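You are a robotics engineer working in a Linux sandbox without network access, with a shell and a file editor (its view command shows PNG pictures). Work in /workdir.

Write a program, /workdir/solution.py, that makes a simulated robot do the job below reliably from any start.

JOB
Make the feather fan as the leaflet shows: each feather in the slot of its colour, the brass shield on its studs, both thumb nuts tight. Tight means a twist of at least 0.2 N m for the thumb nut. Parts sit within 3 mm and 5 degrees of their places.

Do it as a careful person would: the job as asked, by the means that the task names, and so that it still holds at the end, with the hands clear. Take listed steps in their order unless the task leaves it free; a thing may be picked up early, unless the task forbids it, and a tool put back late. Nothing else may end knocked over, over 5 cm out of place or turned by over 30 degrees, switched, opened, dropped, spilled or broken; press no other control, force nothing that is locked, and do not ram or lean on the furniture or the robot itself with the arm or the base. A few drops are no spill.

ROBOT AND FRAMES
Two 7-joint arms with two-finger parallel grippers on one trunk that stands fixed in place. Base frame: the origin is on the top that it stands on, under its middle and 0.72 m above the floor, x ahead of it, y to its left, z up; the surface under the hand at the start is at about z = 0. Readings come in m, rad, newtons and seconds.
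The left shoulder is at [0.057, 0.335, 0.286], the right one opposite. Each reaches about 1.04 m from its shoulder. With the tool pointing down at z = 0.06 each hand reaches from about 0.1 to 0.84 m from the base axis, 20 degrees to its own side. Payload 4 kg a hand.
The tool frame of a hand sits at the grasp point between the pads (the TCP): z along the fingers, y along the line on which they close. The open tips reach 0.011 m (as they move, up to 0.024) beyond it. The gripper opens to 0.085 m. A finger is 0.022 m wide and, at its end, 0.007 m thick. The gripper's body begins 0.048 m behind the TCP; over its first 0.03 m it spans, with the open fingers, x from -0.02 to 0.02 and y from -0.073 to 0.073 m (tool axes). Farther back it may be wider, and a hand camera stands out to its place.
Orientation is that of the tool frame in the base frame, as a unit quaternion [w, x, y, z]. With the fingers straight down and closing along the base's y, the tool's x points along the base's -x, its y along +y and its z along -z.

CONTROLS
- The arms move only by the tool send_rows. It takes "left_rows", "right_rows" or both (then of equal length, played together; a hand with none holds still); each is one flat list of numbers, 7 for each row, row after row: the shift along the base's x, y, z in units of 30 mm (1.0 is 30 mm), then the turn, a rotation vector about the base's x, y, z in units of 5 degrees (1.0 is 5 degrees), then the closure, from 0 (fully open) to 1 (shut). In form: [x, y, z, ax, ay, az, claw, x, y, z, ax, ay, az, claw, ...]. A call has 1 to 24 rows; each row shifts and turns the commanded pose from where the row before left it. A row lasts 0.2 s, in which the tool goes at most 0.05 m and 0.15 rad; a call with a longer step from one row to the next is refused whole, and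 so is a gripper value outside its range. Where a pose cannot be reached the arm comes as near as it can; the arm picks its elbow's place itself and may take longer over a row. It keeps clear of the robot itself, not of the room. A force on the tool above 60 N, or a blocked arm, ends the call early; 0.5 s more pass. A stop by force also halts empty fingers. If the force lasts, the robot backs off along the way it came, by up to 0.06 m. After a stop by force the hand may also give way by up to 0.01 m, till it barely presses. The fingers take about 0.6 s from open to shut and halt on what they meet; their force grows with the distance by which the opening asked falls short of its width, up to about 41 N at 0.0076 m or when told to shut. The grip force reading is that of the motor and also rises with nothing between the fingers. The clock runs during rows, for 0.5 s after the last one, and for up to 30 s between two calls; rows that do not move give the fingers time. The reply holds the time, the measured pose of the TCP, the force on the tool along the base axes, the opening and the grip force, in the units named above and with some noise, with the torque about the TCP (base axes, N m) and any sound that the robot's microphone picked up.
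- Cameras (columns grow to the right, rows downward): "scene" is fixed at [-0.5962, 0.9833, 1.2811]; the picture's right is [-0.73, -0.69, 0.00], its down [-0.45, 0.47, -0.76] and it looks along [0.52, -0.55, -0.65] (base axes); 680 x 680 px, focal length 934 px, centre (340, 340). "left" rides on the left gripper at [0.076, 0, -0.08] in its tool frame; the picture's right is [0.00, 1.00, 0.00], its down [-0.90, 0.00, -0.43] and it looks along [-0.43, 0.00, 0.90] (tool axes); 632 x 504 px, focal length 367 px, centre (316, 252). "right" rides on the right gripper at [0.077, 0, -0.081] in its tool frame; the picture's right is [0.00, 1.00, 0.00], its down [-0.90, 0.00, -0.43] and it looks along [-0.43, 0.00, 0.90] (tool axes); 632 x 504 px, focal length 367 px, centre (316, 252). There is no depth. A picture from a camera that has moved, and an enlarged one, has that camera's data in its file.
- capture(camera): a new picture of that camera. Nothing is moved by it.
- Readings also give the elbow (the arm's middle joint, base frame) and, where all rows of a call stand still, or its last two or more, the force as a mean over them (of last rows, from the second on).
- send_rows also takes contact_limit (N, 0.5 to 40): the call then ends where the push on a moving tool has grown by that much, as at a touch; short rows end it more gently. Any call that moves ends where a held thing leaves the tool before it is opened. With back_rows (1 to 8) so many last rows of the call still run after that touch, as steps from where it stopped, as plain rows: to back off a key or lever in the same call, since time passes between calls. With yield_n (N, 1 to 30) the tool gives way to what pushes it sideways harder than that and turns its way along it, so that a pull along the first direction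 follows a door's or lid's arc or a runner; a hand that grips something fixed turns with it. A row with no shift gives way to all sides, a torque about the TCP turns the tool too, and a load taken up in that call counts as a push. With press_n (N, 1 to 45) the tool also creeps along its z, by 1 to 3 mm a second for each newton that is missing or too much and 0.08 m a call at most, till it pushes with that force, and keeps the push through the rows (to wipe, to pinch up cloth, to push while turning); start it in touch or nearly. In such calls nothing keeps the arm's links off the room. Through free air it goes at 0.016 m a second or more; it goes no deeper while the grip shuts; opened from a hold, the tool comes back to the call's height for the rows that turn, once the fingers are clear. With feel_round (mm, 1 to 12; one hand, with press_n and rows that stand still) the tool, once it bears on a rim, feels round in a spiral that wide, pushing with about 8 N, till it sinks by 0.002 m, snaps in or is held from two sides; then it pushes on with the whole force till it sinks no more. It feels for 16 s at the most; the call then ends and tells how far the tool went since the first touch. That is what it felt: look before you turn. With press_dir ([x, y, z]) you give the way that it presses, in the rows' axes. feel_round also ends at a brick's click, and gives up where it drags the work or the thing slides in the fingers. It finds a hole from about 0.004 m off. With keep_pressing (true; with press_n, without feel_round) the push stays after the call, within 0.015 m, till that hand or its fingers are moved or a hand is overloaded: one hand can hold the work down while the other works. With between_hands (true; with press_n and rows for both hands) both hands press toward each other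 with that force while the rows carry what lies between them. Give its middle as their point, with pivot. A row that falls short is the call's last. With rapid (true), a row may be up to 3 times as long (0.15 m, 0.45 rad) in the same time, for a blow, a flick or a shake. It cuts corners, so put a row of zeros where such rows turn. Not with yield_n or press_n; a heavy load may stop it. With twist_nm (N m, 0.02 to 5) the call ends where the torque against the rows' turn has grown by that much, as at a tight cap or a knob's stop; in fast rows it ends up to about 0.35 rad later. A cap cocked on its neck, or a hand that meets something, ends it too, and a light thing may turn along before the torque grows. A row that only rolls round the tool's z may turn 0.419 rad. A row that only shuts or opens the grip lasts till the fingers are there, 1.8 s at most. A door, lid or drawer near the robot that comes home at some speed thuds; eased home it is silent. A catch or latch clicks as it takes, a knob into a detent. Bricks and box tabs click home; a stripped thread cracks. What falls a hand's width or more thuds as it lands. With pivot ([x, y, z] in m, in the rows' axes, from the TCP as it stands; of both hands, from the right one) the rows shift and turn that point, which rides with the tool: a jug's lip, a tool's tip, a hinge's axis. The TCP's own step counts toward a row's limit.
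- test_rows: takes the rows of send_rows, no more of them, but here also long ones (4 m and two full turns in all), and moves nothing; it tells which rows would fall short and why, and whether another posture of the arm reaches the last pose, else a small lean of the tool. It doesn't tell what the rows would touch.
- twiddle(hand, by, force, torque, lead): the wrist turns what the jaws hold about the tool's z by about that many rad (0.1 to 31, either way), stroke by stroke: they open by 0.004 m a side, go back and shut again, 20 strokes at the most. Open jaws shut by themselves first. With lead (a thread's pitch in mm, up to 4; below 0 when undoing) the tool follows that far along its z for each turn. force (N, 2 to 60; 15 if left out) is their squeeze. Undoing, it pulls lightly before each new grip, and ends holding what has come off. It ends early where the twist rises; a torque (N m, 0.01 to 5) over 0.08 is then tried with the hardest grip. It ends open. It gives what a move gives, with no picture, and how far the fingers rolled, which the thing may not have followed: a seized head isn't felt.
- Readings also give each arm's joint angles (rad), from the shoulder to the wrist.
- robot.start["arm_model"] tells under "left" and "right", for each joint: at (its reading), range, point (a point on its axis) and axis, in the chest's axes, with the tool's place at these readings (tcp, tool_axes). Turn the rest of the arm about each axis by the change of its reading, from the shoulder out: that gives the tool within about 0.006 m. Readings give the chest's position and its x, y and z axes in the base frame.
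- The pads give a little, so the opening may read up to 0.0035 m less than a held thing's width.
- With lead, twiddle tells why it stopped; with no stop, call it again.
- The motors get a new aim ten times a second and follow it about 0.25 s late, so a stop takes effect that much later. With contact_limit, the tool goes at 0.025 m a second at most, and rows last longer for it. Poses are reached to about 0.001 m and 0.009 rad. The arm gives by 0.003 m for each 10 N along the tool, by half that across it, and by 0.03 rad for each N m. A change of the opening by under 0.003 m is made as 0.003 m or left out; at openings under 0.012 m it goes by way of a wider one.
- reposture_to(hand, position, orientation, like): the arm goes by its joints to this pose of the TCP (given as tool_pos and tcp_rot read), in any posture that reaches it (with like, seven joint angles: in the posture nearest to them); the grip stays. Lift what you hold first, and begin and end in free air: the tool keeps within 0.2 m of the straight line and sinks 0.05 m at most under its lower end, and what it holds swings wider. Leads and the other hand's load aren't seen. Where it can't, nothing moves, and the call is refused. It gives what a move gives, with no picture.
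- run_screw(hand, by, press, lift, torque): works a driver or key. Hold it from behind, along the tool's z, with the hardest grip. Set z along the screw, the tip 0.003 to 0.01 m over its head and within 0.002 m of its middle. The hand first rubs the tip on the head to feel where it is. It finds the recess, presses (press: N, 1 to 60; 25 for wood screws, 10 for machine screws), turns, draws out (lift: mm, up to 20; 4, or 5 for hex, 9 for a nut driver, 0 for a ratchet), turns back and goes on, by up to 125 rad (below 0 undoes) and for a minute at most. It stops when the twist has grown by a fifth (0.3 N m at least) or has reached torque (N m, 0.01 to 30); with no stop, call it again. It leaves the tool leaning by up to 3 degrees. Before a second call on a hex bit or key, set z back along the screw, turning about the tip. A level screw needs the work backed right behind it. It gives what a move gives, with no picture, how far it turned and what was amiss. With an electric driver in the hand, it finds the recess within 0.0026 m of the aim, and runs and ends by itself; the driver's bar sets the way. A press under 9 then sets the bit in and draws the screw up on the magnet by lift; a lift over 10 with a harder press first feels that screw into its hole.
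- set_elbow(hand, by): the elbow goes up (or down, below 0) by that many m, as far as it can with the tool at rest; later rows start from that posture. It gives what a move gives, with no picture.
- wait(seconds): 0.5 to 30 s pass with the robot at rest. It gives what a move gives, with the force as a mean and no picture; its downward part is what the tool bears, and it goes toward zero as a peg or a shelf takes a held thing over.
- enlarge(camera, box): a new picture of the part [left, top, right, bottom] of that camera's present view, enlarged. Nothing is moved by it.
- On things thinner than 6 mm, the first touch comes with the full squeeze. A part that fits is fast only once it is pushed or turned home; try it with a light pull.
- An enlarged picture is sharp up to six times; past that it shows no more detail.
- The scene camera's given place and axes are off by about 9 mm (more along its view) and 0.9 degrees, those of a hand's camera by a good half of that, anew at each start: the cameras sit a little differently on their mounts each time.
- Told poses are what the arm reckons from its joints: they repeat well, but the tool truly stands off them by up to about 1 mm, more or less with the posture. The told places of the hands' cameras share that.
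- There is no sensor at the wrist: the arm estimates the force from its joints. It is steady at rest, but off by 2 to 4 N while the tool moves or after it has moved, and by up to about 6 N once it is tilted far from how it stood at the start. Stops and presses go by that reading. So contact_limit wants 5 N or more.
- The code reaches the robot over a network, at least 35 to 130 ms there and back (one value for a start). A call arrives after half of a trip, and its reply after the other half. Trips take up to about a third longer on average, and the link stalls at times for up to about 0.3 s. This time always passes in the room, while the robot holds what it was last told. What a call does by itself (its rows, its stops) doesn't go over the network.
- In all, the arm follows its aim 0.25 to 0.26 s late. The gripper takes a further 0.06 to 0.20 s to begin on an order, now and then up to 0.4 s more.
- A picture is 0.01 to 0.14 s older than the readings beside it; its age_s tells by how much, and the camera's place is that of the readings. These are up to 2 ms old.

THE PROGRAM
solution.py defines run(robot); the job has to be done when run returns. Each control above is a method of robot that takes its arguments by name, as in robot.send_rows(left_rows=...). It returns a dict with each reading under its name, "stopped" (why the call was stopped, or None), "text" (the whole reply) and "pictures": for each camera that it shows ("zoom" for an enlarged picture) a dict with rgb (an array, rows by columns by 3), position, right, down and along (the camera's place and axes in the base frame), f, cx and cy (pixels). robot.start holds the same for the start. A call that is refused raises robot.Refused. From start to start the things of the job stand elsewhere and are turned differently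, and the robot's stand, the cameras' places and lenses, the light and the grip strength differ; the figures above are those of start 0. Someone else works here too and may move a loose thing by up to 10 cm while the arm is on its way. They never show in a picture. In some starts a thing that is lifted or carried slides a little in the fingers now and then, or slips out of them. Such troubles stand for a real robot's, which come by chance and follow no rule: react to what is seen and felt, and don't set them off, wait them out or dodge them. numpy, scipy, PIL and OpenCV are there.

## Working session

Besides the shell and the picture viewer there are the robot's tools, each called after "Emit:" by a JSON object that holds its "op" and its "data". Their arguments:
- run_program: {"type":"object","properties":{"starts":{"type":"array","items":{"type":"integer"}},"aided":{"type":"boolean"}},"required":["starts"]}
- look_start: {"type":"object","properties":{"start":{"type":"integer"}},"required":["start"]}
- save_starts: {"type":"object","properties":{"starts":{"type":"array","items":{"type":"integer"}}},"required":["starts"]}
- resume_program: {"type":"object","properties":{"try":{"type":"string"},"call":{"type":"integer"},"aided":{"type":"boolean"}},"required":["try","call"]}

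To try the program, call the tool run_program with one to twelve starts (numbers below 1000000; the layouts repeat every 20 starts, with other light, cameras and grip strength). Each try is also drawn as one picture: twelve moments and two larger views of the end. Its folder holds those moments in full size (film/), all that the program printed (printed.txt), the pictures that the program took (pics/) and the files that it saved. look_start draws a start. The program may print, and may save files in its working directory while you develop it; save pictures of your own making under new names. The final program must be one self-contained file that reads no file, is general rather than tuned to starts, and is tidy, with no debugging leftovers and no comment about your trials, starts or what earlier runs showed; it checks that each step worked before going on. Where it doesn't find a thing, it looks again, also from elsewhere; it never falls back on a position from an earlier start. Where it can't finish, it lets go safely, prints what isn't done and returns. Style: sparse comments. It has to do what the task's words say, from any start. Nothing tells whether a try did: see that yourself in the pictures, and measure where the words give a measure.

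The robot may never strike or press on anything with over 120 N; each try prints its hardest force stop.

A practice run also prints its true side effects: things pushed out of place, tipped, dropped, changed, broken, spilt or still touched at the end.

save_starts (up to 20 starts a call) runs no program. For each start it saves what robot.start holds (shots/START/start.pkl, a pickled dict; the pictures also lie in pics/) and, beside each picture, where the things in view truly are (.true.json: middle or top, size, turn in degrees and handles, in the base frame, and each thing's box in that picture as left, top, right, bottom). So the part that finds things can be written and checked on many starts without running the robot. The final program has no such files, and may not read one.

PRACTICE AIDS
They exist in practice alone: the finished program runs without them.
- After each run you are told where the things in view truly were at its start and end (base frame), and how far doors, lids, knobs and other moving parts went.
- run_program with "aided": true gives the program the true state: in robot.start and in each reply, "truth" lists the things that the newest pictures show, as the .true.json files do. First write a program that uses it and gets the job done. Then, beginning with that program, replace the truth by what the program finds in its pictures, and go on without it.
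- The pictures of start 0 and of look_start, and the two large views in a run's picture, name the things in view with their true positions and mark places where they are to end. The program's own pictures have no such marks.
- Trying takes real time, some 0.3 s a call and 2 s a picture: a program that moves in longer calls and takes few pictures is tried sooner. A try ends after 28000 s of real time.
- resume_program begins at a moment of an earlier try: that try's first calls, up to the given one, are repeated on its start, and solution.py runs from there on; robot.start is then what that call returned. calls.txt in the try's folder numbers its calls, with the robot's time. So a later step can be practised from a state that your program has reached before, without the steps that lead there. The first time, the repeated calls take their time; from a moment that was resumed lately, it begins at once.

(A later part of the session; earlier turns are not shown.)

```bash
cd /workdir/dev; cat j0.py; cat c98.py; cat u0.py; cat c97.py; cat c84.py
```

```text
# ---- the order of the moves

class Planner:
    """Finds which feather goes where next, with which hand and grasp. The feathers keep the way they face;
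    one that no hand can carry straight to its slot rests in an empty rack hole and is taken anew."""

    def __init__(self, rig, fixed, parked):
        bodies = {hand: rig.body(hand, parked[hand]) for hand in HANDS}
        self.rig, self.fixed = rig, np.vstack([fixed] + [body[:6] for body in bodies.values()])
        self.worlds = {hand: np.vstack([fixed, bodies[OTHER[hand]]]) for hand in HANDS}
        self.gap, self.postures, self.reach = cache(self.gap), cache(self.postures), cache(self.reach)

    def gap(self, socket, grasp, opening, other, colour):
        off, over, home, back = feather_path(socket.pose, feather_grasp(*grasp))
        if other is None:
            world = self.fixed
        elif other is socket:
            shape = FEATHERS[colour].shape
            return hand_gap(home, .0116, placed(socket.pose, shape[shape[:, 2] > .04]), BOARD)[0] + .001
        elif norm(other.pose[:3, 3] - socket.pose[:3, 3]) > .25:
            return 1
        else:
            world = placed(other.feather_pose(), FEATHERS[colour].shape)
        return min(hand_gap([home, back, off], opening, world, BOARD).min(),
                   hand_gap([over, (over + home) / 2], .012, world, BOARD).min())

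    def postures(self, socket, grasp, hand):
        return self.rig.postures(hand, feather_path(socket.pose, feather_grasp(*grasp)), self.worlds[hand])

    def reach(self, socket, grasp, hand, other, colour):
        _, grades, links = self.postures(socket, grasp, hand)
        if other is None or not len(grades):
            return grades
        return self.rig.link_gap(links, placed(other.feather_pose(), FEATHERS[colour].shape)) / .015

    def best_grasp(self, source, target, filled):
        others = [(None, None)] + [(s, c) for s, c in filled.items() if s is not source]
        best = np.inf, None
        for rank, grasp in enumerate(GRASPS):
            if rank * .01 > best[0]:
                break
            gap = self.gap(source, grasp, 0, source, filled[source])
            for socket, opening in ((source, GRASP_OPENING), (target, RELEASE_OPENING)):
                for other, colour in others:
                    if gap > -.002:
                        gap = min(gap, self.gap(socket, grasp, opening, other, colour))
            for hand in HANDS:
                grade = min(1, (gap + .002) / .004)
                for socket in (source, target):
                    if grade > 0:
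                        grades = np.min([self.reach(socket, grasp, hand, *other) for other in others], 0)
                        grade = min(grade, grades.max(initial=0))
                if grade > 0:
                    best = min(best, (rank * .01 + 8 * (1 - grade) ** 2, (hand, grasp)))
        return best

    def spare(self, holes, row, colour):
        """The empty slot of that colour which can best be filled after the rest of its row."""
        stay = {hole: hole.holds for hole in holes if hole.holds and all(hole.holds != s.colour for s in row)}

        def cost(slot):
            filled = {s: s.colour for s in row if s is not slot} | stay
            return min(self.best_grasp(hole, slot, filled | {hole: colour})[0] for hole in holes if hole not in stay)

        return min((s for s in row if s.colour == colour and not s.holds), key=cost, default=None)

    def plan(self, holes, row, slots):
        order = count()
        heap, seen = [(0, 0, 0, {s: s.holds for s in holes + slots if s.holds}, [], ())], set()
        while heap:
            guess, _, cost, filled, moves, legs = heappop(heap)
            if len(legs) > 1:
                source, target = legs[:2]
                extra, way = self.best_grasp(source, target, filled)
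                if way:
                    filled = {target if s is source else s: colour for s, colour in filled.items()}
                    heappush(heap, (guess + extra, -next(order), cost + extra, filled, moves + [legs[:2] + way], legs[1:]))
            elif frozenset(filled.items()) not in seen:
                seen.add(frozenset(filled.items()))
                empty = [s for s in row if s not in filled]
                if not empty:
                    return moves
                for source, slot in product(holes, empty):
                    if filled.get(source) == slot.colour:
                        for legs in [(source, slot)] + [(source, rest, slot) for rest in holes if rest not in filled]:
                            paid = cost + len(legs) - 1
                            heappush(heap, (paid + 1.1 * len(empty), -next(order), paid, filled, moves, legs))
        raise Mishap('no way to bring the remaining feathers to their slots')
"""collects rack deliveries of final-build runs -> /tmp/rack.pkl"""
exec(open('u0.py').read())
import pickle
HOLES=np.array([(.3,.265),(.3,.327),(.3,.389),(.38,.295),(.38,.357),(.38,.419),(.3,-.235),(.3,-.297),(.3,-.359),(.38,-.265),(.38,-.327)])
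out=[]; cal={}
for run in sorted(os.path.basename(d) for d in glob.glob('/workdir/runs/*_start2[0-9][0-9]') if os.path.basename(d)[:3] in ('029','032','040')):
    calls=[l.split() for l in open('/workdir/runs/%s/calls.txt'%run)]; names=[c[3] for c in calls]
    pics=sorted([f for f in files(run+'/pics/*.json') if not os.path.basename(f).startswith('000')],key=lambda f:int(os.path.basename(f).split('_')[0]))
    idx=[i for i,n in enumerate(names) if n in('enlarge','capture')]; groups=[]; last=None; cal[run]=setup(run)
    for k,(i,f) in enumerate(zip(idx,pics)):
        if names[i]=='enlarge' and names[i-1]=='enlarge' and names[i-2]=='send_rows':
            d=json.load(open(f)); T=frame(Rot.from_matrix(np.c_[d['right'],d['down'],d['along']]).as_matrix(),d['position'])@inv(CAMERA)
            n=int(os.path.basename(f).split('_')[0])
            if last is not None and 'reposture_to' not in names[last:i]: groups[-1]['ns'].append(n); groups[-1]['tools'].append(T)
            else: groups.append(dict(run=run,ns=[n],tools=[T],keys=list(d)))
            last=i
    for g in groups:
        p=g['tools'][0][:3,3]
        if p[2]<.1 and abs(p[1]-.085)>.14:
            tip=apply(g['tools'][0],np.array([0,0,.03])); g['hole']=HOLES[np.argmin(norm(HOLES-tip[:2],axis=1))]; out.append(g)
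    print(run,[ (np.r_[cal[run][0][h][:3,3]*1000,np.degrees(Rot.from_matrix(cal[run][0][h][:3,:3]).as_rotvec())]).round(1).tolist() for h in HANDS],(cal[run][2][:3,3]*1000).round(1))
pickle.dump((out,cal),open('/tmp/rack.pkl','wb')); print(len(out),out[0]['keys'])
"""offline helpers for runs of the final build (no log)"""
exec(open('/workdir/dev/d0.py').read()); use('j0.py','j1.py')
def raw(run,n):
    f=files('%s/pics/%03d_*.png'%(run,n))[0]; d=json.load(open(f[:-3]+'json')); d['rgb']=cv2.imread(f)[...,::-1]; return d
@cache
def setup(run):
    fs=[f for f in files(run+'/pics/*.png') if '000_' not in f]; cast={}
    for f in fs[:6]: cast.setdefault(f[:-4].split('_')[-1],colour_cast(cv2.imread(f)[...,::-1]))
    zs=[int(os.path.basename(f)[:3]) for f in fs if 'zoom' in f][:8]; C=Cameras(None); foot=shift(.31,.085); J=Job.__new__(Job); J.slots=[]; J.foot=foot
    for h,ns in (('left',zs[:4]),('right',zs[4:])):
        ss=[]
        for n in ns:
            p=Picture(raw(run,n),h,np.eye(4),cast[h]); p.hide(fingers(.085),p.told@inv(CAMERA)); pose,seen=J.sight_foot(p,around(np.array([.337,.085]),.08))
            if seen>.3: ss.append((p,p.project(apply(pose,DOT_CENTRES))))
        foot=C.calibrate(h,ss,foot)
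    return C.mount,cast,foot
def P(run,n,h,opening=.012,masks=10):
    M,cast,foot=setup(run); p=Picture(raw(run,n),h,M[h],cast[h]); p.tool=p.told@inv(CAMERA); return p.hide(fingers(opening)[:masks],p.tool)
"""insertion attempts per delivery (pairs of enlarge calls): c97.py RUNGLOB"""
exec(open('u0.py').read())
from collections import defaultdict
stats=defaultdict(list)
for run in sorted(os.path.basename(d) for d in glob.glob('/workdir/runs/*_start2[0-9][0-9]') if os.path.basename(d)[:3] in sys.argv[1].split(',')):
    calls=[l.split() for l in open('/workdir/runs/%s/calls.txt'%run)]; names=[c[3] for c in calls]
    pics=sorted([f for f in files(run+'/pics/*.json') if not os.path.basename(f).startswith('000')],key=lambda f:int(os.path.basename(f).split('_')[0]))
    idx=[i for i,n in enumerate(names) if n in('enlarge','capture')]; groups=[]; last=None
    for k,(i,f) in enumerate(zip(idx,pics)):
        if names[i]=='enlarge' and names[i-1]=='enlarge' and names[i-2]=='send_rows':
            d=json.load(open(f)); T=frame(Rot.from_matrix(np.c_[d['right'],d['down'],d['along']]).as_matrix(),d['position'])@inv(CAMERA)
            n=int(os.path.basename(f).split('_')[0])
            if last is not None and 'reposture_to' not in names[last:i]: groups[-1][2].append(n)
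            else: groups.append(((T[:3,3]*1000).round().astype(int).tolist(),tuple(int(a) for a in heading_and_tilt(T)),[n]))
            last=i
    for p,h,ns in groups: stats['rack' if p[2]<100 and abs(p[1]-85)>140 else 'arch'].append(len(ns))
    print(run,' | '.join('%s h%d t%d x%d @%d'%(p,*h,len(ns),ns[0]) for p,h,ns in groups if len(ns)>1))
for k,v in stats.items(): print(k,np.bincount(v))
"""where the tool stood for each zoom picture: c84.py RUN [from to]"""
exec(open('u0.py').read())
run=sys.argv[1]; a,b=map(int,sys.argv[2:4]) if len(sys.argv)>2 else (0,9999); last=None
for f in files(run+'/pics/*.json'):
    n=int(os.path.basename(f)[:3]) if os.path.basename(f)[3]=='_' else int(os.path.basename(f)[:4])
    if not a<=n<=b or n==0: continue
    d=json.load(open(f)); T=frame(Rot.from_matrix(np.c_[d['right'],d['down'],d['along']]).as_matrix(),d['position'])@inv(CAMERA)
    s='%s h%d t%d'%((T[:3,3]*1000).round().astype(int).tolist(),*heading_and_tilt(T))
    print(os.path.basename(f)[:-5],s,end=' | ')
```

```bash
cd /workdir/dev; cat k1.py
```

```text
"""Builds the feather fan: the long row, the short row, the shield, the two thumb nuts."""
from collections import Counter, namedtuple
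from functools import cache
from heapq import heappop, heappush
from itertools import combinations_with_replacement, count, islice, product

import cv2
import numpy as np
from scipy.ndimage import gaussian_filter1d
from scipy.optimize import least_squares
from scipy.sparse.csgraph import shortest_path
from scipy.spatial import ConvexHull
from scipy.spatial.distance import cdist
from scipy.spatial.transform import Rotation as Rot

HANDS = ('left', 'right')
OTHER = {'left': 'right', 'right': 'left'}
SIDE = {'left': 1, 'right': -1}
X, Y, Z = np.eye(3)
inv = np.linalg.inv
norm = np.linalg.norm


class Mishap(Exception):
    """A step did not work."""


class NoWay(Mishap):
    """An arm cannot get to a pose."""


# ---- geometry

def unit(v):
    return v / norm(v, axis=-1, keepdims=True)


def frame(R=np.eye(3), p=(0, 0, 0)):
    T = np.eye(4)
    T[:3, :3], T[:3, 3] = R, p
    return T


def shift(x=0., y=0., z=0.):
    return frame(p=(x, y, z))


def turn(axis, deg):
    return frame(Rot.from_rotvec(np.radians(deg) * axis).as_matrix())


def nudge(v):
    return frame(Rot.from_rotvec(v[3:6]).as_matrix(), v[:3])


def apply(T, points):
    return np.asarray(points) @ T[:3, :3].T + T[:3, 3]


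def level(T, height):
    return shift(*T[:2, 3], height) @ turn(Z, np.degrees(np.arctan2(T[1, 0], T[0, 0])))


def pointing(heading, tilt):
    """Tool leaning by tilt from the vertical, its fingers toward heading, its camera underneath."""
    return turn(Z, heading) @ turn(Y, 180 - tilt)


def balls(points, radius):
    points = np.reshape(points, (-1, 3))
    return np.c_[points, np.broadcast_to(radius, len(points))]


def rod(a, b, radius, n):
    return balls(np.linspace(a, b, n), radius)


def slab(xs, ys, top, radius):
    axes = [np.linspace(a + radius, b - radius, int((b - a) / radius / 1.4) + 1) for a, b in (xs, ys)]
    return balls(np.stack(np.meshgrid(*axes, top - radius), -1), radius)


def placed(T, shape):
    return np.c_[apply(T, shape[:, :3]), shape[:, 3]]


def ball_gap(centres, radii, shape):
    """Least distance, up to 5 cm, between each set of balls and a shape."""
    gaps, radii = [], np.reshape(radii, (-1, 1))
    for points in centres:
        low, high = (points - radii).min(0) - .05, (points + radii).max(0) + .05
        near = shape[((shape[:, :3] + shape[:, 3:] > low) & (shape[:, :3] - shape[:, 3:] < high)).all(1)]
        gaps.append((cdist(points, near[:, :3]) - near[:, 3] - radii).min(initial=.05))
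    return np.array(gaps)


# ---- the robot's body

MAST = np.vstack([rod((0, 0, .03), (0, 0, .09), .055, 2), rod((-.07, 0, .1), (.09, 0, .1), .035, 6),
                  rod((0, 0, .09), (-.144, 0, .715), .028, 20), rod((-.144, 0, .715), (-.14, 0, .87), .035, 5),
                  rod((-.14, 0, .87), (0, 0, .83), .07, 4)])
LINK_RADII = np.repeat([.05, .052, .048, .045], [6, 12, 10, 4])
HAND_BALLS = np.array([[0, 0, -.02, .07], [.02, 0, -.08, .09], [.02, 0, -.14, .09]])
CAMERA = frame(np.c_[Y, unit(np.array([-.9, 0, -.43])), unit(np.array([-.43, 0, .9]))], (.076, 0, -.08))


def fingertip(opening):
    return np.sqrt(.0575 ** 2 - (opening / 2 - .0055) ** 2) - .033


def hand_boxes(opening):
    h, tip = opening / 2, fingertip(opening)
    finger = [(.011, h, h + .0065, tip - .006, tip),
              (.011, h, h + .013, tip - .0375, tip - .006),
              (.0135, h, h + .022, tip - .046, tip - .0375),
              (.0195, max(0, h - .012), h + .032, tip - .064, tip - .046),
              (.0195, 0, max(.052, h + .031), tip - .078, tip - .064),
              (.0195, 0, max(.063, h + .028), -.095, tip - .078)]
    boxes = [(-x, x, *sorted((s * a, s * b)), c, d) for x, a, b, c, d in finger for s in (-1, 1)]
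    boxes += [(-.0375, .0375, -.0425, .0425, -.15, -.075), (-.055, -.03, -.02, .02, -.125, -.083),
              (.03, .1, -.047, .047, -.125, -.078), (-.045, .085, -.05, .05, -.185, -.125)]
    return np.reshape(boxes, (-1, 3, 2))


def hand_gap(T, opening, shape, floor):
    """Least distance between the hand, at each of the poses T, and a set of balls."""
    boxes = hand_boxes(opening)
    middle, half = boxes.mean(2), np.diff(boxes)[..., 0] / 2
    T = np.reshape(T, (-1, 4, 4))
    local = (shape[:, :3] - T[:, None, :3, 3]) @ T[:, :3, :3]
    i, j = np.nonzero((np.abs(local - [.02, 0, -.08]) - shape[:, 3:] < [.11, .105, .135]).all(2))
    d = np.abs(local[i, j, None] - middle) - half
    d = norm(np.maximum(d, 0), axis=2) + np.minimum(d.max(2), 0)
    gap = (T[:, 2, :3] @ middle.T - np.abs(T[:, 2, :3]) @ half.T).min(1) + T[:, 2, 3] - floor
    np.minimum.at(gap, i, d.min(1) - shape[j, 3])
    return np.minimum(gap, .03)


class Arm:
    """Kinematics of one arm, for many postures at once."""

    def __init__(self, start, hand):
        model, chest = start['arm_model'][hand], np.array(start['chest position'])
        self.at, self.axis = np.array(model['at']), unit(np.array(model['axis']))
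        self.low, self.high = np.array(model['range']).T
        self.point = np.array(model['point']) + chest
        self.tool = frame(Rot.from_matrix(np.array(model['tool_axes']).T).as_matrix(), model['tcp'] + chest)
        self.cross = np.array([np.cross(np.eye(3), a) for a in self.axis])
        self.seeds = np.random.default_rng(0).uniform(self.low, self.high, (96, 7)) * [1, .5, 1, 1, 1, .8, 1]

    def forward(self, q):
        d = (np.atleast_2d(q) - self.at)[..., None, None]
        turns = np.eye(3) + np.sin(d) * self.cross + (1 - np.cos(d)) * (self.cross @ self.cross)
        T = np.tile(np.eye(4), (len(d), 1, 1))
        points, axes = np.empty((2, len(d), 7, 3))
        R, t = T[:, :3, :3], T[:, :3, 3]
        for i in range(7):
            points[:, i], axes[:, i] = R @ self.point[i] + t, R @ self.axis[i]
            R = R @ turns[:, i]
            t = points[:, i] - R @ self.point[i]
        T[:, :3, :3], T[:, :3, 3] = R, t
        T = T @ self.tool
        return T, points, np.concatenate([np.cross(axes, T[:, None, :3, 3] - points), .3 * axes], 2)

    def inverse(self, goal, q, steps=20):
        q = np.array(np.atleast_2d(q), float)
        for _ in range(steps):
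            T, _, J = self.forward(q)
            spin = Rot.from_matrix(goal[..., :3, :3] @ T[:, :3, :3].transpose(0, 2, 1)).as_rotvec()
            error = np.c_[goal[..., :3, 3] - T[:, :3, 3], .3 * spin]
            good = norm(error, axis=1) < 1e-4
            if good.all():
                break
            dq = (J @ np.linalg.solve(J.transpose(0, 2, 1) @ J + 1e-4 * np.eye(6), error[..., None]))[..., 0]
            q += dq * np.minimum(1, .6 / (np.abs(dq).max(1, keepdims=True) + 1e-9))
        return q, good

    def ease(self, q):
        """1 where every joint is far enough from its stops for the arm to follow rows calmly."""
        slack = np.minimum(q - self.low, self.high - q)
        return (slack / [.4, .4, .4, .12, .4, .3, .4]).min(-1)

    def agility(self, q):
        return np.linalg.svd(self.forward(q)[2], compute_uv=False)[:, -1] / .06

    def links(self, q):
        T, points, _ = self.forward(q)
        shoulder, elbow, wrist = points[:, 1], points[:, 3], points[:, 5]
        flange = T[:, :3, 3] - .19 * T[:, :3, 2]
        spans = [(shoulder * [1, 1, 0], shoulder, 6), (shoulder, elbow, 12), (elbow, wrist, 10), (wrist, flange, 4)]
        return T, np.concatenate([np.linspace(a, b, n + 1, axis=1)[:, 1:] for a, b, n in spans], 1)


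class Load:
    """What a hand holds, with its pose in the tool frame."""

    def __init__(self, part, pose, width):
        self.part, self.shape, self.pose, self.width, self.shelved = part, part.shape, pose, width, False


class Rig:
    """Both arms, with what they hold."""

    def __init__(self, robot):
        self.robot, self.state = robot, robot.start
        self.arms = {h: Arm(robot.start, h) for h in HANDS}
        self.asked = {h: self.opening(h) for h in HANDS}
        self.load = dict.fromkeys(HANDS)
        self.aim, self.setbacks = None, []
        self.random = np.random.default_rng(0)

    def joints(self, hand):
        return np.array(self.state[hand + '_joint angles'])

    def pose(self, hand):
        w, x, y, z = self.state[hand + '_tcp_rot']
        return frame(Rot.from_quat([x, y, z, w]).as_matrix(), self.state[hand + '_tool_pos'])

    def opening(self, hand):
        return self.state[hand + '_opening']

    def body(self, hand, q):
        T, links = self.arms[hand].links(q)
        return np.vstack([balls(links[0], LINK_RADII), [[*links[0, 5], .065]], placed(T[0], HAND_BALLS)])

    def link_gap(self, links, world):
        """links: for each posture, one or more sets of the balls that make up the arm."""
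        links = links[..., 8:, :].reshape(len(links), -1, 3)
        radii = np.resize(LINK_RADII[8:], links.shape[1])
        room = np.minimum(links - [-.35, -.9, 0], [.9, .9, 1.4] - links).min(2) - radii
        return np.minimum(ball_gap(links, radii, world), room.min(1)) - .01

    def postures(self, hand, path, world):
        """Postures at the first pose of a path, for each a grade (1 if it follows the path with ease) and where its
        links pass. A path that has gone wrong more than once grades lower, so that another one gets its turn."""
        arm, none = self.arms[hand], (np.zeros((0, 7)), np.zeros(0), None)
        spans = [norm(apply(T, [0, 0, -.31]) - arm.point[1]) for T in path]
        if min(spans) < .245 or max(spans) > .73:
            return none
        q, good = arm.inverse(path[0], np.vstack([arm.seeds, self.joints(hand)]))
        q = (q + np.pi) % (2 * np.pi) - np.pi
        q = first = q[good & (arm.ease(q) > .1)]
        if not len(q):
            return none
        grade, links = np.ones(len(q)), []
        for T in path:
            q, good = arm.inverse(T, q, 8)
            grade = np.min([grade, good, arm.ease(q), arm.agility(q)], 0)
            links.append(arm.links(q)[1])
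        links = np.stack(links, 1)
        grade = np.minimum(grade, self.link_gap(links, world) / .015)
        failures = sum(h == hand and norm((T - path[0]) * [1, 1, 1, 8]) < .16 for h, T in self.setbacks)
        return first[grade > 0], grade[grade > 0] * .6 ** max(0, failures - 1), links[grade > 0]

    def route(self, hand, goal, world):
        """Postures that lead to the goal on straight lines of the joints."""
        arm, start, load = self.arms[hand], self.joints(hand), self.load[hand]
        near = np.vstack([world, self.body(hand, start)[:6]])

        def gaps(q):
            T, links = arm.links(q)
            gap = np.minimum(hand_gap(T, self.opening(hand), near, BOARD), self.link_gap(links, world))
            if load:
                held = apply(load.pose, load.shape[:, :3]) @ T[:, :3, :3].transpose(0, 2, 1) + T[:, None, :3, 3]
                gap = np.min([gap, ball_gap(held, load.shape[:, 3], near), held[..., 2].min(1) - BOARD], 0)
            return gap, T[:, :3, 3]

        end_gaps, ends = gaps([start, goal])

        def free(q):
            gap, p = gaps(q)
            need = (end_gaps - .003 + .1 * norm(p[:, None] - ends, axis=2)).min(1)
            return gap > np.minimum(need, load.part.berth if load else .022), p

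        def passable(a, b, stray):
            for n in (7, int(np.abs(b - a) @ [.7, .7, .5, .5, .35, .35, .1] / .02) + 3):
                ok, p = free(np.linspace(a, b, n))
                line = np.linspace(p[0], p[-1], n)
                if not ok.all() or norm(p - line, axis=1).max() > stray or p[:, 2].min() < line[:, 2].min() - .04:
                    return False
            return True

        if passable(start, goal, .05 if load else .15):
            return [goal]
        for spread, stray in ((.1, .04), (.25, .05), (.5, .08), (.9, .15)):
            t = np.clip(self.random.uniform(-.1, 1.1, (200, 1)), 0, 1)
            via = start + t * (goal - start) + self.random.normal(0, spread, (200, 7)) * self.random.random((200, 1))
            T = arm.forward(via)[0]
            T[:, :3, 3] = ends[0] + t * (ends[1] - ends[0]) + self.random.normal(0, stray / 2, (200, 3))
            T[:, 2, 3] += self.random.uniform(0, .2, 200)
            via = arm.inverse(T, via, 5)[0]
            nodes = np.vstack([start, goal, via[(arm.ease(via) > .1) & (arm.agility(via) > .4) & free(via)[0]]])
            p = arm.forward(nodes)[0][:, :3, 3]
            cost = np.abs(nodes[:, None] - nodes).max(2) + 4 * norm(p[:, None] - p, axis=2) + .3
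            tested = set()
            for _ in range(150):
                before = shortest_path(cost, indices=0, return_predecessors=True)[1]
                if before[1] < 0:
                    break
                way = [1]
                while way[0]:
                    way.insert(0, before[way[0]])
                for edge in zip(way, way[1:]):
                    if edge not in tested and not passable(*nodes[list(edge)], stray if load else .15):
                        cost[edge] = cost[edge[::-1]] = 0
                        break
                    tested.add(edge)
                else:
                    return nodes[way[1:]]
        return None

    def take_up(self, hand, goals, world):
        """Brings the arm into the first of the postures to which it finds a way."""
        world = np.vstack([world, self.body(OTHER[hand], self.joints(OTHER[hand]))])
        routes = (self.route(hand, goal, world) for goal in goals)
        return any(route is not None and all(self.reposture(hand, via) for via in route) for route in routes)

    def travel(self, hand, path, world, then=None):
        """Brings the tool to the first pose of a path, in a posture that suits it and the path that comes next."""
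        beside = np.vstack([world, self.body(OTHER[hand], self.joints(OTHER[hand]))])
        self.aim = hand, path[0]
        q, grade, _ = self.postures(hand, path, beside)
        if len(q):
            merit = 3 * grade + 2 * self.arms[hand].forward(q)[1][:, 3, 2] - .1 * np.abs(q[:, [0, 2]]).sum(1)
            merit -= (.6 if self.load[hand] else .25) * np.abs(q - self.joints(hand)).max(1)
            later, grade, _ = self.postures(hand, then, beside) if then else ((), (), ())
            if len(later):
                merit += (3 * grade - .6 * np.abs(q[:, None] - later).max(2)).max(1)
            q = q[np.argsort(-merit)[:5]]
        if not self.take_up(hand, q, world):
            raise NoWay(f'the {hand} arm finds no way to {np.round(path[0][:3, 3], 2)}')

    def reposture(self, hand, q, splits=2):
        T = self.arms[hand].forward(q)[0][0]
        x, y, z, w = Rot.from_matrix(T[:3, :3]).as_quat().tolist()
        try:
            self.take_in(self.robot.reposture_to(hand=hand, position=T[:3, 3].tolist(), orientation=[w, x, y, z],
                                                 like=q.tolist()))
        except self.robot.Refused:
            return splits > 0 and all(self.reposture(hand, via, splits - 1) for via in ((self.joints(hand) + q) / 2, q))
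        return norm(self.pose(hand)[:3, 3] - T[:3, 3]) < .01

    def take_in(self, reply, may_stop=False):
        self.state = reply
        for hand, load in self.load.items():
            if load and abs(self.opening(hand) - load.width) > .0018:
                load.width = self.opening(hand)
                raise Mishap(f'the {load.part.name} slipped in the {hand} hand')
        if reply['stopped'] and not may_stop:
            raise Mishap('the arm was stopped on its way')

    def send(self, hand, rows, **options):
        claw = np.clip(1 - self.asked[hand] / .085, 0, 1)
        for i in range(0, len(rows), 24):
            flat = [float(v) for row in rows[i:i + 24] for v in (*row, claw)]
            self.take_in(self.robot.send_rows(**{hand + '_rows': flat}, **options), may_stop=bool(options))
            if self.state['stopped']:
                return False
        return True

    def glide(self, hand, *poses, step=.015, opening=None, **options):
        """Sets the opening, then goes on straight lines through the poses; False if the move was stopped."""
        rows, here = [], self.pose(hand)
        if opening is not None:
            self.asked[hand], rows = opening, [np.zeros(6)]
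        for T in poses:
            move, spin = T[:3, 3] - here[:3, 3], Rot.from_matrix(T[:3, :3] @ here[:3, :3].T).as_rotvec()
            n = int(max(norm(move) / step, norm(spin) / .145)) + 1
            rows += [np.r_[move / .03, spin / np.radians(5)] / n] * n
            here = T
        return self.send(hand, rows, **options)

    def reach_for(self, hand, goal):
        """Creeps toward the goal; False if it touches first. The force reading wavers, so a touch has to be felt twice."""
        return any(self.glide(hand, goal, step=.0015, contact_limit=limit) for limit in (6, 7))

    def pull(self, hand, goal):
        """Draws the load out of a socket by light tugs. It can bind there, and a hard pull would move the board."""
        if not any(self.glide(hand, goal, step=.008, contact_limit=limit) for limit in (10, 10, 10, 12, 12, 14)):
            raise Mishap(f'the {self.load[hand].part.name} sticks')

    def open(self, hand, opening):
        self.load[hand] = None
        if self.asked[hand] != opening:
            self.glide(hand, opening=opening)

    def seize(self, hand, part, pose, grasp):
        if norm((pose @ grasp - self.pose(hand))[:3, 3]) > .005:
            raise Mishap(f'the {hand} hand does not get to the {part.name}')
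        self.glide(hand, opening=0)
        if abs(self.opening(hand) - part.width) > .002:
            raise Mishap(f'the {hand} hand missed the {part.name}')
        self.load[hand] = Load(part, inv(self.pose(hand)) @ pose, self.opening(hand))

    def move(self, hand, by, step=.008, **options):
        return self.glide(hand, shift(*by) @ self.pose(hand), step=step, **options)
```

```bash
cd /workdir/dev; cat d0.py; ls /workdir/runs/040_start231 | head; head -c 1200 /workdir/runs/040_start231/calls.txt; cat /workdir/runs/040_start231/pics/208_zoom.json; ls /tmp/rack.pkl; cat /workdir/shots/*/pics/000_scene.true.json 2>/dev/null | head -c 2500; cat st.py; cat log.py
```

```text
import os; os.environ['OMP_NUM_THREADS']='1';os.environ['OPENBLAS_NUM_THREADS']='1'
import pickle,glob,sys,time
def use(*fs):
    for f in fs: exec(compile(open('/workdir/dev/'+f).read(),f,'exec'),globals())
use('k1.py','w1.py')
np.set_printoptions(precision=3,suppress=True,linewidth=200)
def load(f): return pickle.load(open(f,'rb'))
def files(p): return sorted(glob.glob('/workdir/runs/'+p))
def montage(ims,cols,sc=1):
    ims=[cv2.resize(i,(int(632*sc),int(504*sc)),interpolation=cv2.INTER_AREA) for i in ims]
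    while len(ims)%cols: ims.append(ims[0]*0)
    cv2.imwrite('/workdir/pics/m.png',np.vstack([np.hstack(ims[i:i+cols]) for i in range(0,len(ims),cols)])[...,::-1])
use('v1.py','v2.py')
from functools import cache
@cache
def cast_of(d,h):
    fs=sorted(glob.glob(d+'/shot_*survey_'+h+'.pkl')) or sorted(glob.glob(d+'/shot_*lying*.pkl'))
    return colour_cast(load(fs[0])['pic']['rgb'])
def pic(f,mount=np.eye(4)):
    s=load(f); h=s['cam']; T=s['tool'][h]
    p=Picture(s['pic'],h,mount,cast_of(os.path.dirname(f),h)).hide(fingers(s['opening'][h]),T); p.s=s; p.tool=T; return p
def draw(p,solids,pose,col=(0,255,255),im=None,gain=1.4):
    im=np.clip(p.rgb*255*gain,0,255).astype(np.uint8) if im is None else im
    for u in p.project(p.outline(solids,pose)[0]): cv2.circle(im,tuple((u*16).astype(int)),20,col,-1,cv2.LINE_AA,4)
    return im
def vec(T): return np.r_[T[:3,3]*1000,np.degrees(Rot.from_matrix(T[:3,:3]).as_rotvec())]
def rec(f):
    r=load(f); ps=[]
    for d in r['ps']:
        p=Picture.__new__(Picture); p.rgb=np.float32(cv2.imdecode(d['jpg'],1))/220; p.clear=cv2.imdecode(d['clear'],0); p.maps={}
        for k in ('pose','told','f','centre','hand'): setattr(p,k,d[k])
        ps.append(p)
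    r['ps']=ps; r['solids']=[Solid(*s) for s in r['solids']]; r['f']=f; return r
def show(rs,cols=4,sc=.6,gain=1.1):
    ims=[]
    for r in rs:
        for p in r['ps'][:3]:
            im=np.clip(p.rgb*255*gain*(.55+.45*p.clear[...,None]),0,255).astype(np.uint8)
            im=draw(p,r['solids'],r['out'],im=im); cv2.putText(im,'%s %s %.2f'%(r['f'][20:].replace('.pkl','').replace('tart',''),r['who'][:14],r['seen']),(4,22),0,.7,(255,255,0),2); ims.append(im)
    montage(ims,cols,sc)
def recs(run,*ns): return [rec('/workdir/runs/%s/a%04d.pkl'%(run,n)) for n in ns]
import json
def survey_pics(run):
    """the six survey pictures of a run, with the mounts from its log"""
    import re
    line=[l for l in open('/workdir/runs/%s/log.txt'%run) if 'SURVEY' in l][0]
    ms=[np.array([float(v) for v in a.split(',')]) for a in re.findall(r'array\(\[([^\]]*)\]\)',line)[:2]]
    M={h:nudge(np.r_[m[:3]/1000,np.radians(m[3:])]) for h,m in zip(HANDS,ms)}; ps=[]; cast={}
    for f in [f for f in files(run+'/pics/*.png') if '000_' not in f][:6]:
        d=json.load(open(f[:-3]+'json')); d['rgb']=cv2.imread(f)[...,::-1]; h=f[:-4].split('_')[-1]
        cast.setdefault(h,colour_cast(d['rgb'])); p=Picture(d,h,M[h],cast[h]); p.hide(fingers(.085),p.told@inv(CAMERA)); ps.append(p)
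    return ps
def hsv_at(p,pts):
    i=p.pixels(pts); ok=p.clear[i]>0
    if ok.sum()<len(pts)/2: return None
    return np.median(cv2.cvtColor(p.rgb[i][ok][None],cv2.COLOR_RGB2HSV)[0],0).round(2).tolist()
def zoomed(p,solids,pose,gain=1.1):
    im=np.clip(p.rgb*255*gain*(.55+.45*p.clear[...,None]),0,255).astype(np.uint8)
    return draw(p,solids,pose,im=im) if solids else im
calls.txt
film
film.png
pics
printed.txt
solution.py
1 10.6 s reposture_to
2 13.8 s reposture_to
3 14.6 s send_rows
4 14.6 s capture
5 17.9 s reposture_to
6 18.0 s capture
7 21.6 s reposture_to
8 21.6 s capture
9 32.0 s reposture_to
10 41.8 s reposture_to
11 42.5 s send_rows
12 42.6 s capture
13 46.2 s reposture_to
14 46.2 s capture
15 51.6 s reposture_to
16 51.6 s capture
17 56.2 s reposture_to
18 56.2 s enlarge
19 59.1 s reposture_to
20 59.1 s enlarge
21 62.2 s reposture_to
22 64.2 s reposture_to
23 64.2 s enlarge
24 66.0 s reposture_to
25 69.4 s reposture_to
26 69.4 s enlarge
27 76.0 s reposture_to
28 85.3 s reposture_to
29 85.4 s enlarge
30 88.1 s reposture_to
31 88.1 s enlarge
32 90.5 s reposture_to
33 90.5 s enlarge
34 93.4 s reposture_to
35 96.1 s reposture_to
36 96.1 s enlarge
37 130.2 s reposture_to
38 131.5 s send_rows
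39 133.6 s reposture_to
40 133.6 s enlarge
41 136.0 s send_rows
42 137.2 s send_rows
43 139.1 s send_rows
44 140.6 s send_rows
45 143.8 s reposture_to
46 146.4 s reposture_to
47 150.2 s reposture_to
48 150.2 s enlarge
49 152.3 s send_rows
50 152.4 s enlarge
51 152.8 s enlarge
52 153.7 s send_rows
53 156.0 s send_rows
54 156.7 s send_rows
55 157.4 s send_rows
56 157.5 s enlarge
57 157.9 s enlarge
58 158.8 s se{"position": [0.3284, 0.3886, 0.0946], "right": [0.97, -0.2429, 0.0028], "down": [-0.0938, -0.3639, 0.9267], "along": [-0.2241, -0.8992, -0.3758], "f": 783.7, "cx": 292.5, "cy": 303.2, "age_s": 0.096}/tmp/rack.pkl
{"time_s": 0.0, "things": [{"name": "marble fan foot", "centre": [0.31, 0.085, 0.045], "size": [0.24, 0.13, 0.072], "yaw": -90.0, "tilt": 0, "foot_top_z": [0.009, 0.081], "box": [235, 356, 366, 439]}, {"name": "red feather", "centre": [0.3, 0.389, 0.098], "size": [0.034, 0.012, 0.175], "yaw": -90.0, "tilt": 0, "foot_top_z": [0.011, 0.186], "box": [163, 431, 182, 497]}, {"name": "green feather", "centre": [0.38, 0.419, 0.098], "size": [0.034, 0.012, 0.175], "yaw": -90.0, "tilt": 0, "foot_top_z": [0.011, 0.186], "box": [117, 416, 139, 482]}, {"name": "brown feather", "centre": [0.3, 0.265, 0.098], "size": [0.034, 0.012, 0.175], "yaw": -90.0, "tilt": 0, "foot_top_z": [0.011, 0.186], "box": [221, 393, 236, 457]}, {"name": "brown feather", "centre": [0.38, 0.295, 0.098], "size": [0.034, 0.012, 0.175], "yaw": -90.0, "tilt": 0, "foot_top_z": [0.011, 0.186], "box": [176, 378, 193, 444]}, {"name": "green feather", "centre": [0.38, 0.357, 0.098], "size": [0.034, 0.012, 0.175], "yaw": -90.0, "tilt": 0, "foot_top_z": [0.011, 0.186], "box": [147, 397, 165, 462]}, {"name": "red feather", "centre": [0.3, 0.327, 0.098], "size": [0.034, 0.012, 0.175], "yaw": -90.0, "tilt":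 0, "foot_top_z": [0.011, 0.186], "box": [193, 411, 210, 477]}, {"name": "yellow feather", "centre": [0.38, -0.265, 0.076], "size": [0.034, 0.012, 0.13], "yaw": -90.0, "tilt": 0, "foot_top_z": [0.011, 0.141], "box": [386, 259, 397, 303]}, {"name": "blue feather", "centre": [0.3, -0.235, 0.076], "size": [0.034, 0.012, 0.13], "yaw": -90.0, "tilt": 0, "foot_top_z": [0.011, 0.141], "box": [407, 282, 418, 326]}, {"name": "white feather", "centre": [0.38, -0.327, 0.076], "size": [0.034, 0.012, 0.13], "yaw": -90.0, "tilt": 0, "foot_top_z": [0.011, 0.141], "box": [405, 247, 415, 290]}, {"name": "blue feather", "centre": [0.3, -0.359, 0.076], "size": [0.034, 0.012, 0.13], "yaw": -90.0, "tilt": 0, "foot_top_z": [0.011, 0.141], "box": [443, 255, 454, 299]}, {"name": "yellow feather", "centre": [0.3, -0.297, 0.076], "size": [0.034, 0.012, 0.13], "yaw": -90.0, "tilt": 0, "foot_top_z": [0.011, 0.141], "box": [426, 268, 436, 312]}, {"name": "brass shield", "centre": [0.215, -0.29, 0.044], "size": [0.164, 0.052, 0.053], "yaw": -90.0, "tilt": 0, "foot_top_z": [0.017, 0.07], "box": [423, 308, 491, 360]}, {"name": "thumb nut", "centre": [0.215, 0.27, 0.016], "size": [0.026, 0.025, 0.013], "yaw": -90.0, "tilt": 0, "foot_top_z": [0.009, 0.022], "box": [256, 480, 272, 494]}, {"name": "thumb nut", "centre": [0.215, 0.34, 0.016]import re,sys,glob,numpy as np
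np.set_printoptions(precision=1,suppress=True,linewidth=200)
V=lambda l:np.array([float(v) for v in re.search(r'\[([^\]]*)\]',l)[1].split()])
rows=[]
for f in sorted(glob.glob('../runs/%s_*/log.txt'%sys.argv[1])):
    L=[re.sub(' +',' ',l.strip()) for l in open(f)]; blocks=[]
    for l in L:
        if '##' in l or ' # ' in l: blocks.append([])
        if blocks: blocks[-1].append(l)
    for b in blocks:
        if '##' not in b[0] or not any('held' in l for l in b): continue
        i=[k for k,l in enumerate(b) if 'held' in l][0]; rf=[l for l in b[:i] if 'refit' in l]
        if len(rf)!=2: continue
        g=re.search(r'(left|right) \(([^)]*)\)',b[0]); c=V(rf[0])+V(rf[1]); so=V([l for l in b if 'sight_socket' in l][0])
        rows.append((g[1][0]+g[2],'rack' if '-> [' in b[0] else 'arch',f[-10:-8],c[[0,2,4]],so[:3],V(b[i]),sum('held' in l for l in b)))
for r in sorted(rows,key=lambda r:r[:3]): print(*r)


# ======== dev only
import pickle, time, sys, os, traceback
np.set_printoptions(precision=1, suppress=True, linewidth=220)
LOG=open('log.txt','w',buffering=1); T0=time.time(); DEV=dict(n=0,truth=[],job=None,calls=0)
def clock(): return DEV['job'].rig.state['clock'] if DEV['job'] else 0
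import builtins
def log(*a): builtins.print('%6.1f'%clock(),*a,file=LOG)
def vec(T): return np.r_[T[:3,3]*1000,np.degrees(Rot.from_matrix(T[:3,:3]).as_rotvec())]
def callers():
    f=sys._getframe(2); out=[]
    while f and len(out)<2:
        if not f.f_code.co_name.startswith(('<','w_')): out.append(f.f_code.co_name)
        f=f.f_back
    return '<'.join(out)
_align=align
def align(pictures,solids,pose,spread,pivot=None,trust=.3):
    out,seen=_align(pictures,solids,pose,spread,pivot,trust); who=callers(); DEV['n']+=1
    P=pose if pivot is None else pivot
    if who.startswith('sight_tang') and spread[0]==2 or who.startswith('pin_down'): DEV['n']-=1; return out,seen
    log('   align %d'%DEV['n'],who,'%.2f'%seen,vec(inv(P)@out@inv(pose)@P))
    keep(pictures,solids,pose,spread,pivot,out,seen,who); return out,seen
def keep(pictures,solids,pose,spread,pivot,out,seen,who):
    ps=[dict(jpg=cv2.imencode('.jpg',np.uint8(np.clip(p.rgb*220,0,255)),[1,96])[1],clear=cv2.imencode('.png',p.clear)[1],pose=p.pose,told=p.told,f=p.f,centre=p.centre,hand=p.hand) for p in pictures]
    pickle.dump(dict(ps=ps,solids=[(s.points,s.paint,s.facing) for s in solids],pose=pose,spread=spread,pivot=pivot,out=out,seen=seen,who=who,truth=DEV['truth']),open('a%04d.pkl'%DEV['n'],'wb'))
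_pin=pin_down
def pin_down(pictures,probes,solids,starts,spread):
    out,seen=_pin(pictures,probes,solids,starts,spread); DEV['n']+=1; who=callers(); log('   align %d'%DEV['n'],who,'%.2f'%seen,vec(out)); keep(pictures,solids,starts[0],spread,None,out,seen,who); return out,seen
_search=search
def search(pictures,probes,poses,spread,n):
    r=_search(pictures,probes,poses,spread,n); callers().startswith('pin_down') or log('   search',callers(),probes[0][1],[('%.2f'%s,*vec(T)[:3].round().astype(int).tolist()) for s,T in r]); return r
_share=share
def share(pictures,points,paint):
    r=_share(pictures,points,paint)
    if np.ndim(r)==0: log('   share %.2f'%r,paint)
    return r
class Spy:
    def __init__(s,r): s.r=r; s.start=r.start; s.Refused=r.Refused
    def __getattr__(s,name):
        def w_call(**k):
            DEV['calls']+=1
            try: r=getattr(s.r,name)(**k)
            except s.r.Refused as e:
                log('   REFUSED',name,e,np.round(k.get('like',0),2).tolist(),DEV['job'].rig.joints(k['hand']).round(2).tolist() if 'hand' in k else ''); raise
            if r.get('pictures') and r.get('truth'): DEV['truth']=r['truth']
            if r.get('stopped'):
                h=k.get('hand') or ('left' if 'left_rows' in k else 'right')
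                log('   stop',{a:b for a,b in k.items() if a in('contact_limit','twist_nm','feel_round')},r['stopped'][:18 if 'contact_limit' in k else 90],'F',r[h+'_force'],'o',r[h+'_opening'])
            return r
        return w_call
def wrap(cls,name,before=None,after=None):
    f=getattr(cls,name)
    def w_f(self,*a,**k):
        if before: before(self,*a,**k)
        try: r=f(self,*a,**k)
        except Mishap as e:
            if not getattr(e,'told',0): e.told=1; log('MISHAP',name,e,[self.rig.opening(h) for h in HANDS] if hasattr(self,'rig') else '')
            raise
        if after: after(self,r,*a,**k)
        return r
    setattr(cls,name,w_f)
def where(s): return s.angle if s.colour else (s.pose[:2,3]*1000).round().tolist()
def off_truth(colour,T):
    c=apply(T,[0,0,(LENGTH[colour]-TANG)/2]); ts=[t for t in DEV['truth'] if t['name']==colour+' feather']
    if not ts: return 'unseen'
    t=min(ts,key=lambda t:norm(t['centre']-c)); return 'true-est %s yaw %s tilt %s'%(T[:3,:3].T@(t['centre']-c)*1000,t.get('yaw'),t.get('tilt'))
def gr(G): z=G[:3,2]; return int(round(np.degrees(np.arctan2(z[1],z[0])))),int(round(np.degrees(np.arccos(-z[2]))))
wrap(Job,'transfer',lambda j,s,t,h,g:log('##',s.holds,where(s),'->',where(t),h,gr(g),'call',DEV['calls'],'real %d'%(time.time()-T0)))
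wrap(Job,'sight_socket',None,lambda j,r,h,c,s:log('   held',off_truth(c,j.held(h)),'o',j.rig.opening(h)))
wrap(Job,'insert',None,lambda j,r,h,c,s:log('   IN u=%.1f'%((inv(r)@j.held(h))[2,3]*1000)))
wrap(Job,'deliver',None,lambda j,r,h,c,s,g:log('   DONE',off_truth(c,s.pose)))
wrap(Job,'survey',None,lambda j,r:log('SURVEY foot',vec(j.foot),[vec(j.cameras.mount[h]) for h in HANDS],[(s.holds,*where(s)) for s in j.holes],vec(j.holes[0].pose),{k:[vec(T) for T in v] for k,v in j.loose.items()}))
wrap(Job,'examine',None,lambda j,r,c,p,s:log('   examined',None if r is None else (vec(r),off_truth(c,r))))
wrap(Rig,'seize',None,lambda g,r,h,c,p,G:log('   seized',h,gr(inv(g.load[h].pose)),g.opening(h),g.state[h+'_grasp_force']))
wrap(Job,'fetch',None,lambda j,r,k,*a:log('   fetched',k.name,r[0],gr(r[1]),j.rig.opening(r[0])))
wrap(Job,'sight_nut',None,lambda j,r,h,a:log('   nut gap %.1f'%(r*1000),[(t['centre'],t.get('yaw'),t.get('tilt')) for t in DEV['truth'] if 'nut' in t['name'] and norm(t['centre'][:2]-a[:2,3])<.03]))
wrap(Job,'feel_round',None,lambda j,r,h:log('   felt',vec(j.held(h))))
wrap(Job,'rock',lambda j,h,s:log('   rock from %.1f'%((inv(s)@j.held(h))[2,3]*1000)),lambda j,r,h,s:log('   rocked to %.1f'%((inv(s)@j.held(h))[2,3]*1000),j.rig.state[h+'_force']))
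for nm in 'recover pick_up push redraw let_go set_down follow_foot follow_board shelve fit_shield start_nut tighten fill'.split():
    wrap(Job,nm,lambda j,*a,nm=nm:log('#',nm,'call',DEV['calls'],'real %d'%(time.time()-T0)))
wrap(Job,'adopt',None,lambda j,r,*a:log('   adopt',r))
wrap(Job,'release',None,lambda j,r,h,*a:log('   released',j.rig.asked[h]))
for nm in 'draw sight_racked sight_seated go'.split(): wrap(Job,nm)
_route=Rig.route
def w_route(self,hand,goal,world):
    r=_route(self,hand,goal,world)
    if self.load[hand] or r is None:
        qs=None if r is None else np.vstack([self.joints(hand),r])
        if r is None: log('   route',hand,None); return r
        P=np.vstack([self.arms[hand].forward(np.linspace(a,b,12))[0][:,:3,3] for a,b in zip(qs,qs[1:])])
        log('   route',hand,len(r),'%.2f m'%norm(np.diff(P,axis=0),axis=1).sum(),'%.1f rad'%np.abs(np.diff(qs,axis=0)).max(1).sum(),'x %.2f-%.2f z<%.2f'%(P[:,0].min(),P[:,0].max(),P[:,2].max()),'q6 %.1f %.1f'%(qs[0,5],qs[-1,5]))
    return r
Rig.route=w_route
_init=Job.__init__
def w_init(self,robot): _init(self,robot); DEV['job']=self
Job.__init__=w_init
_run=run
def final(robot):
    j=DEV['job']; truth={}
    for cam in ('scene',)+HANDS:
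        for t in robot.capture(camera=cam).get('truth') or []: truth[t['name'],tuple(t['centre'])]=t
    DEV['truth']=list(truth.values())
    for s in j.slots: log('END',s.angle,s.colour,off_truth(s.colour,s.pose))
    log('END',[(t['name'],t['centre'],t.get('yaw'),t.get('tilt')) for t in truth.values() if 'feather' not in t['name'] or 'leaflet' in t['name']])
def run(robot):
    log(os.getcwd()); robot=Spy(robot)
    try: (globals().get('experiment') or _run)(robot); final(robot)
    except Exception: log(traceback.format_exc()); print(traceback.format_exc()[-400:])
    log('real %d'%(time.time()-T0))
_print=print
def print(*a):
    (log if isinstance(a[0],Exception) else _print)(*a)
```

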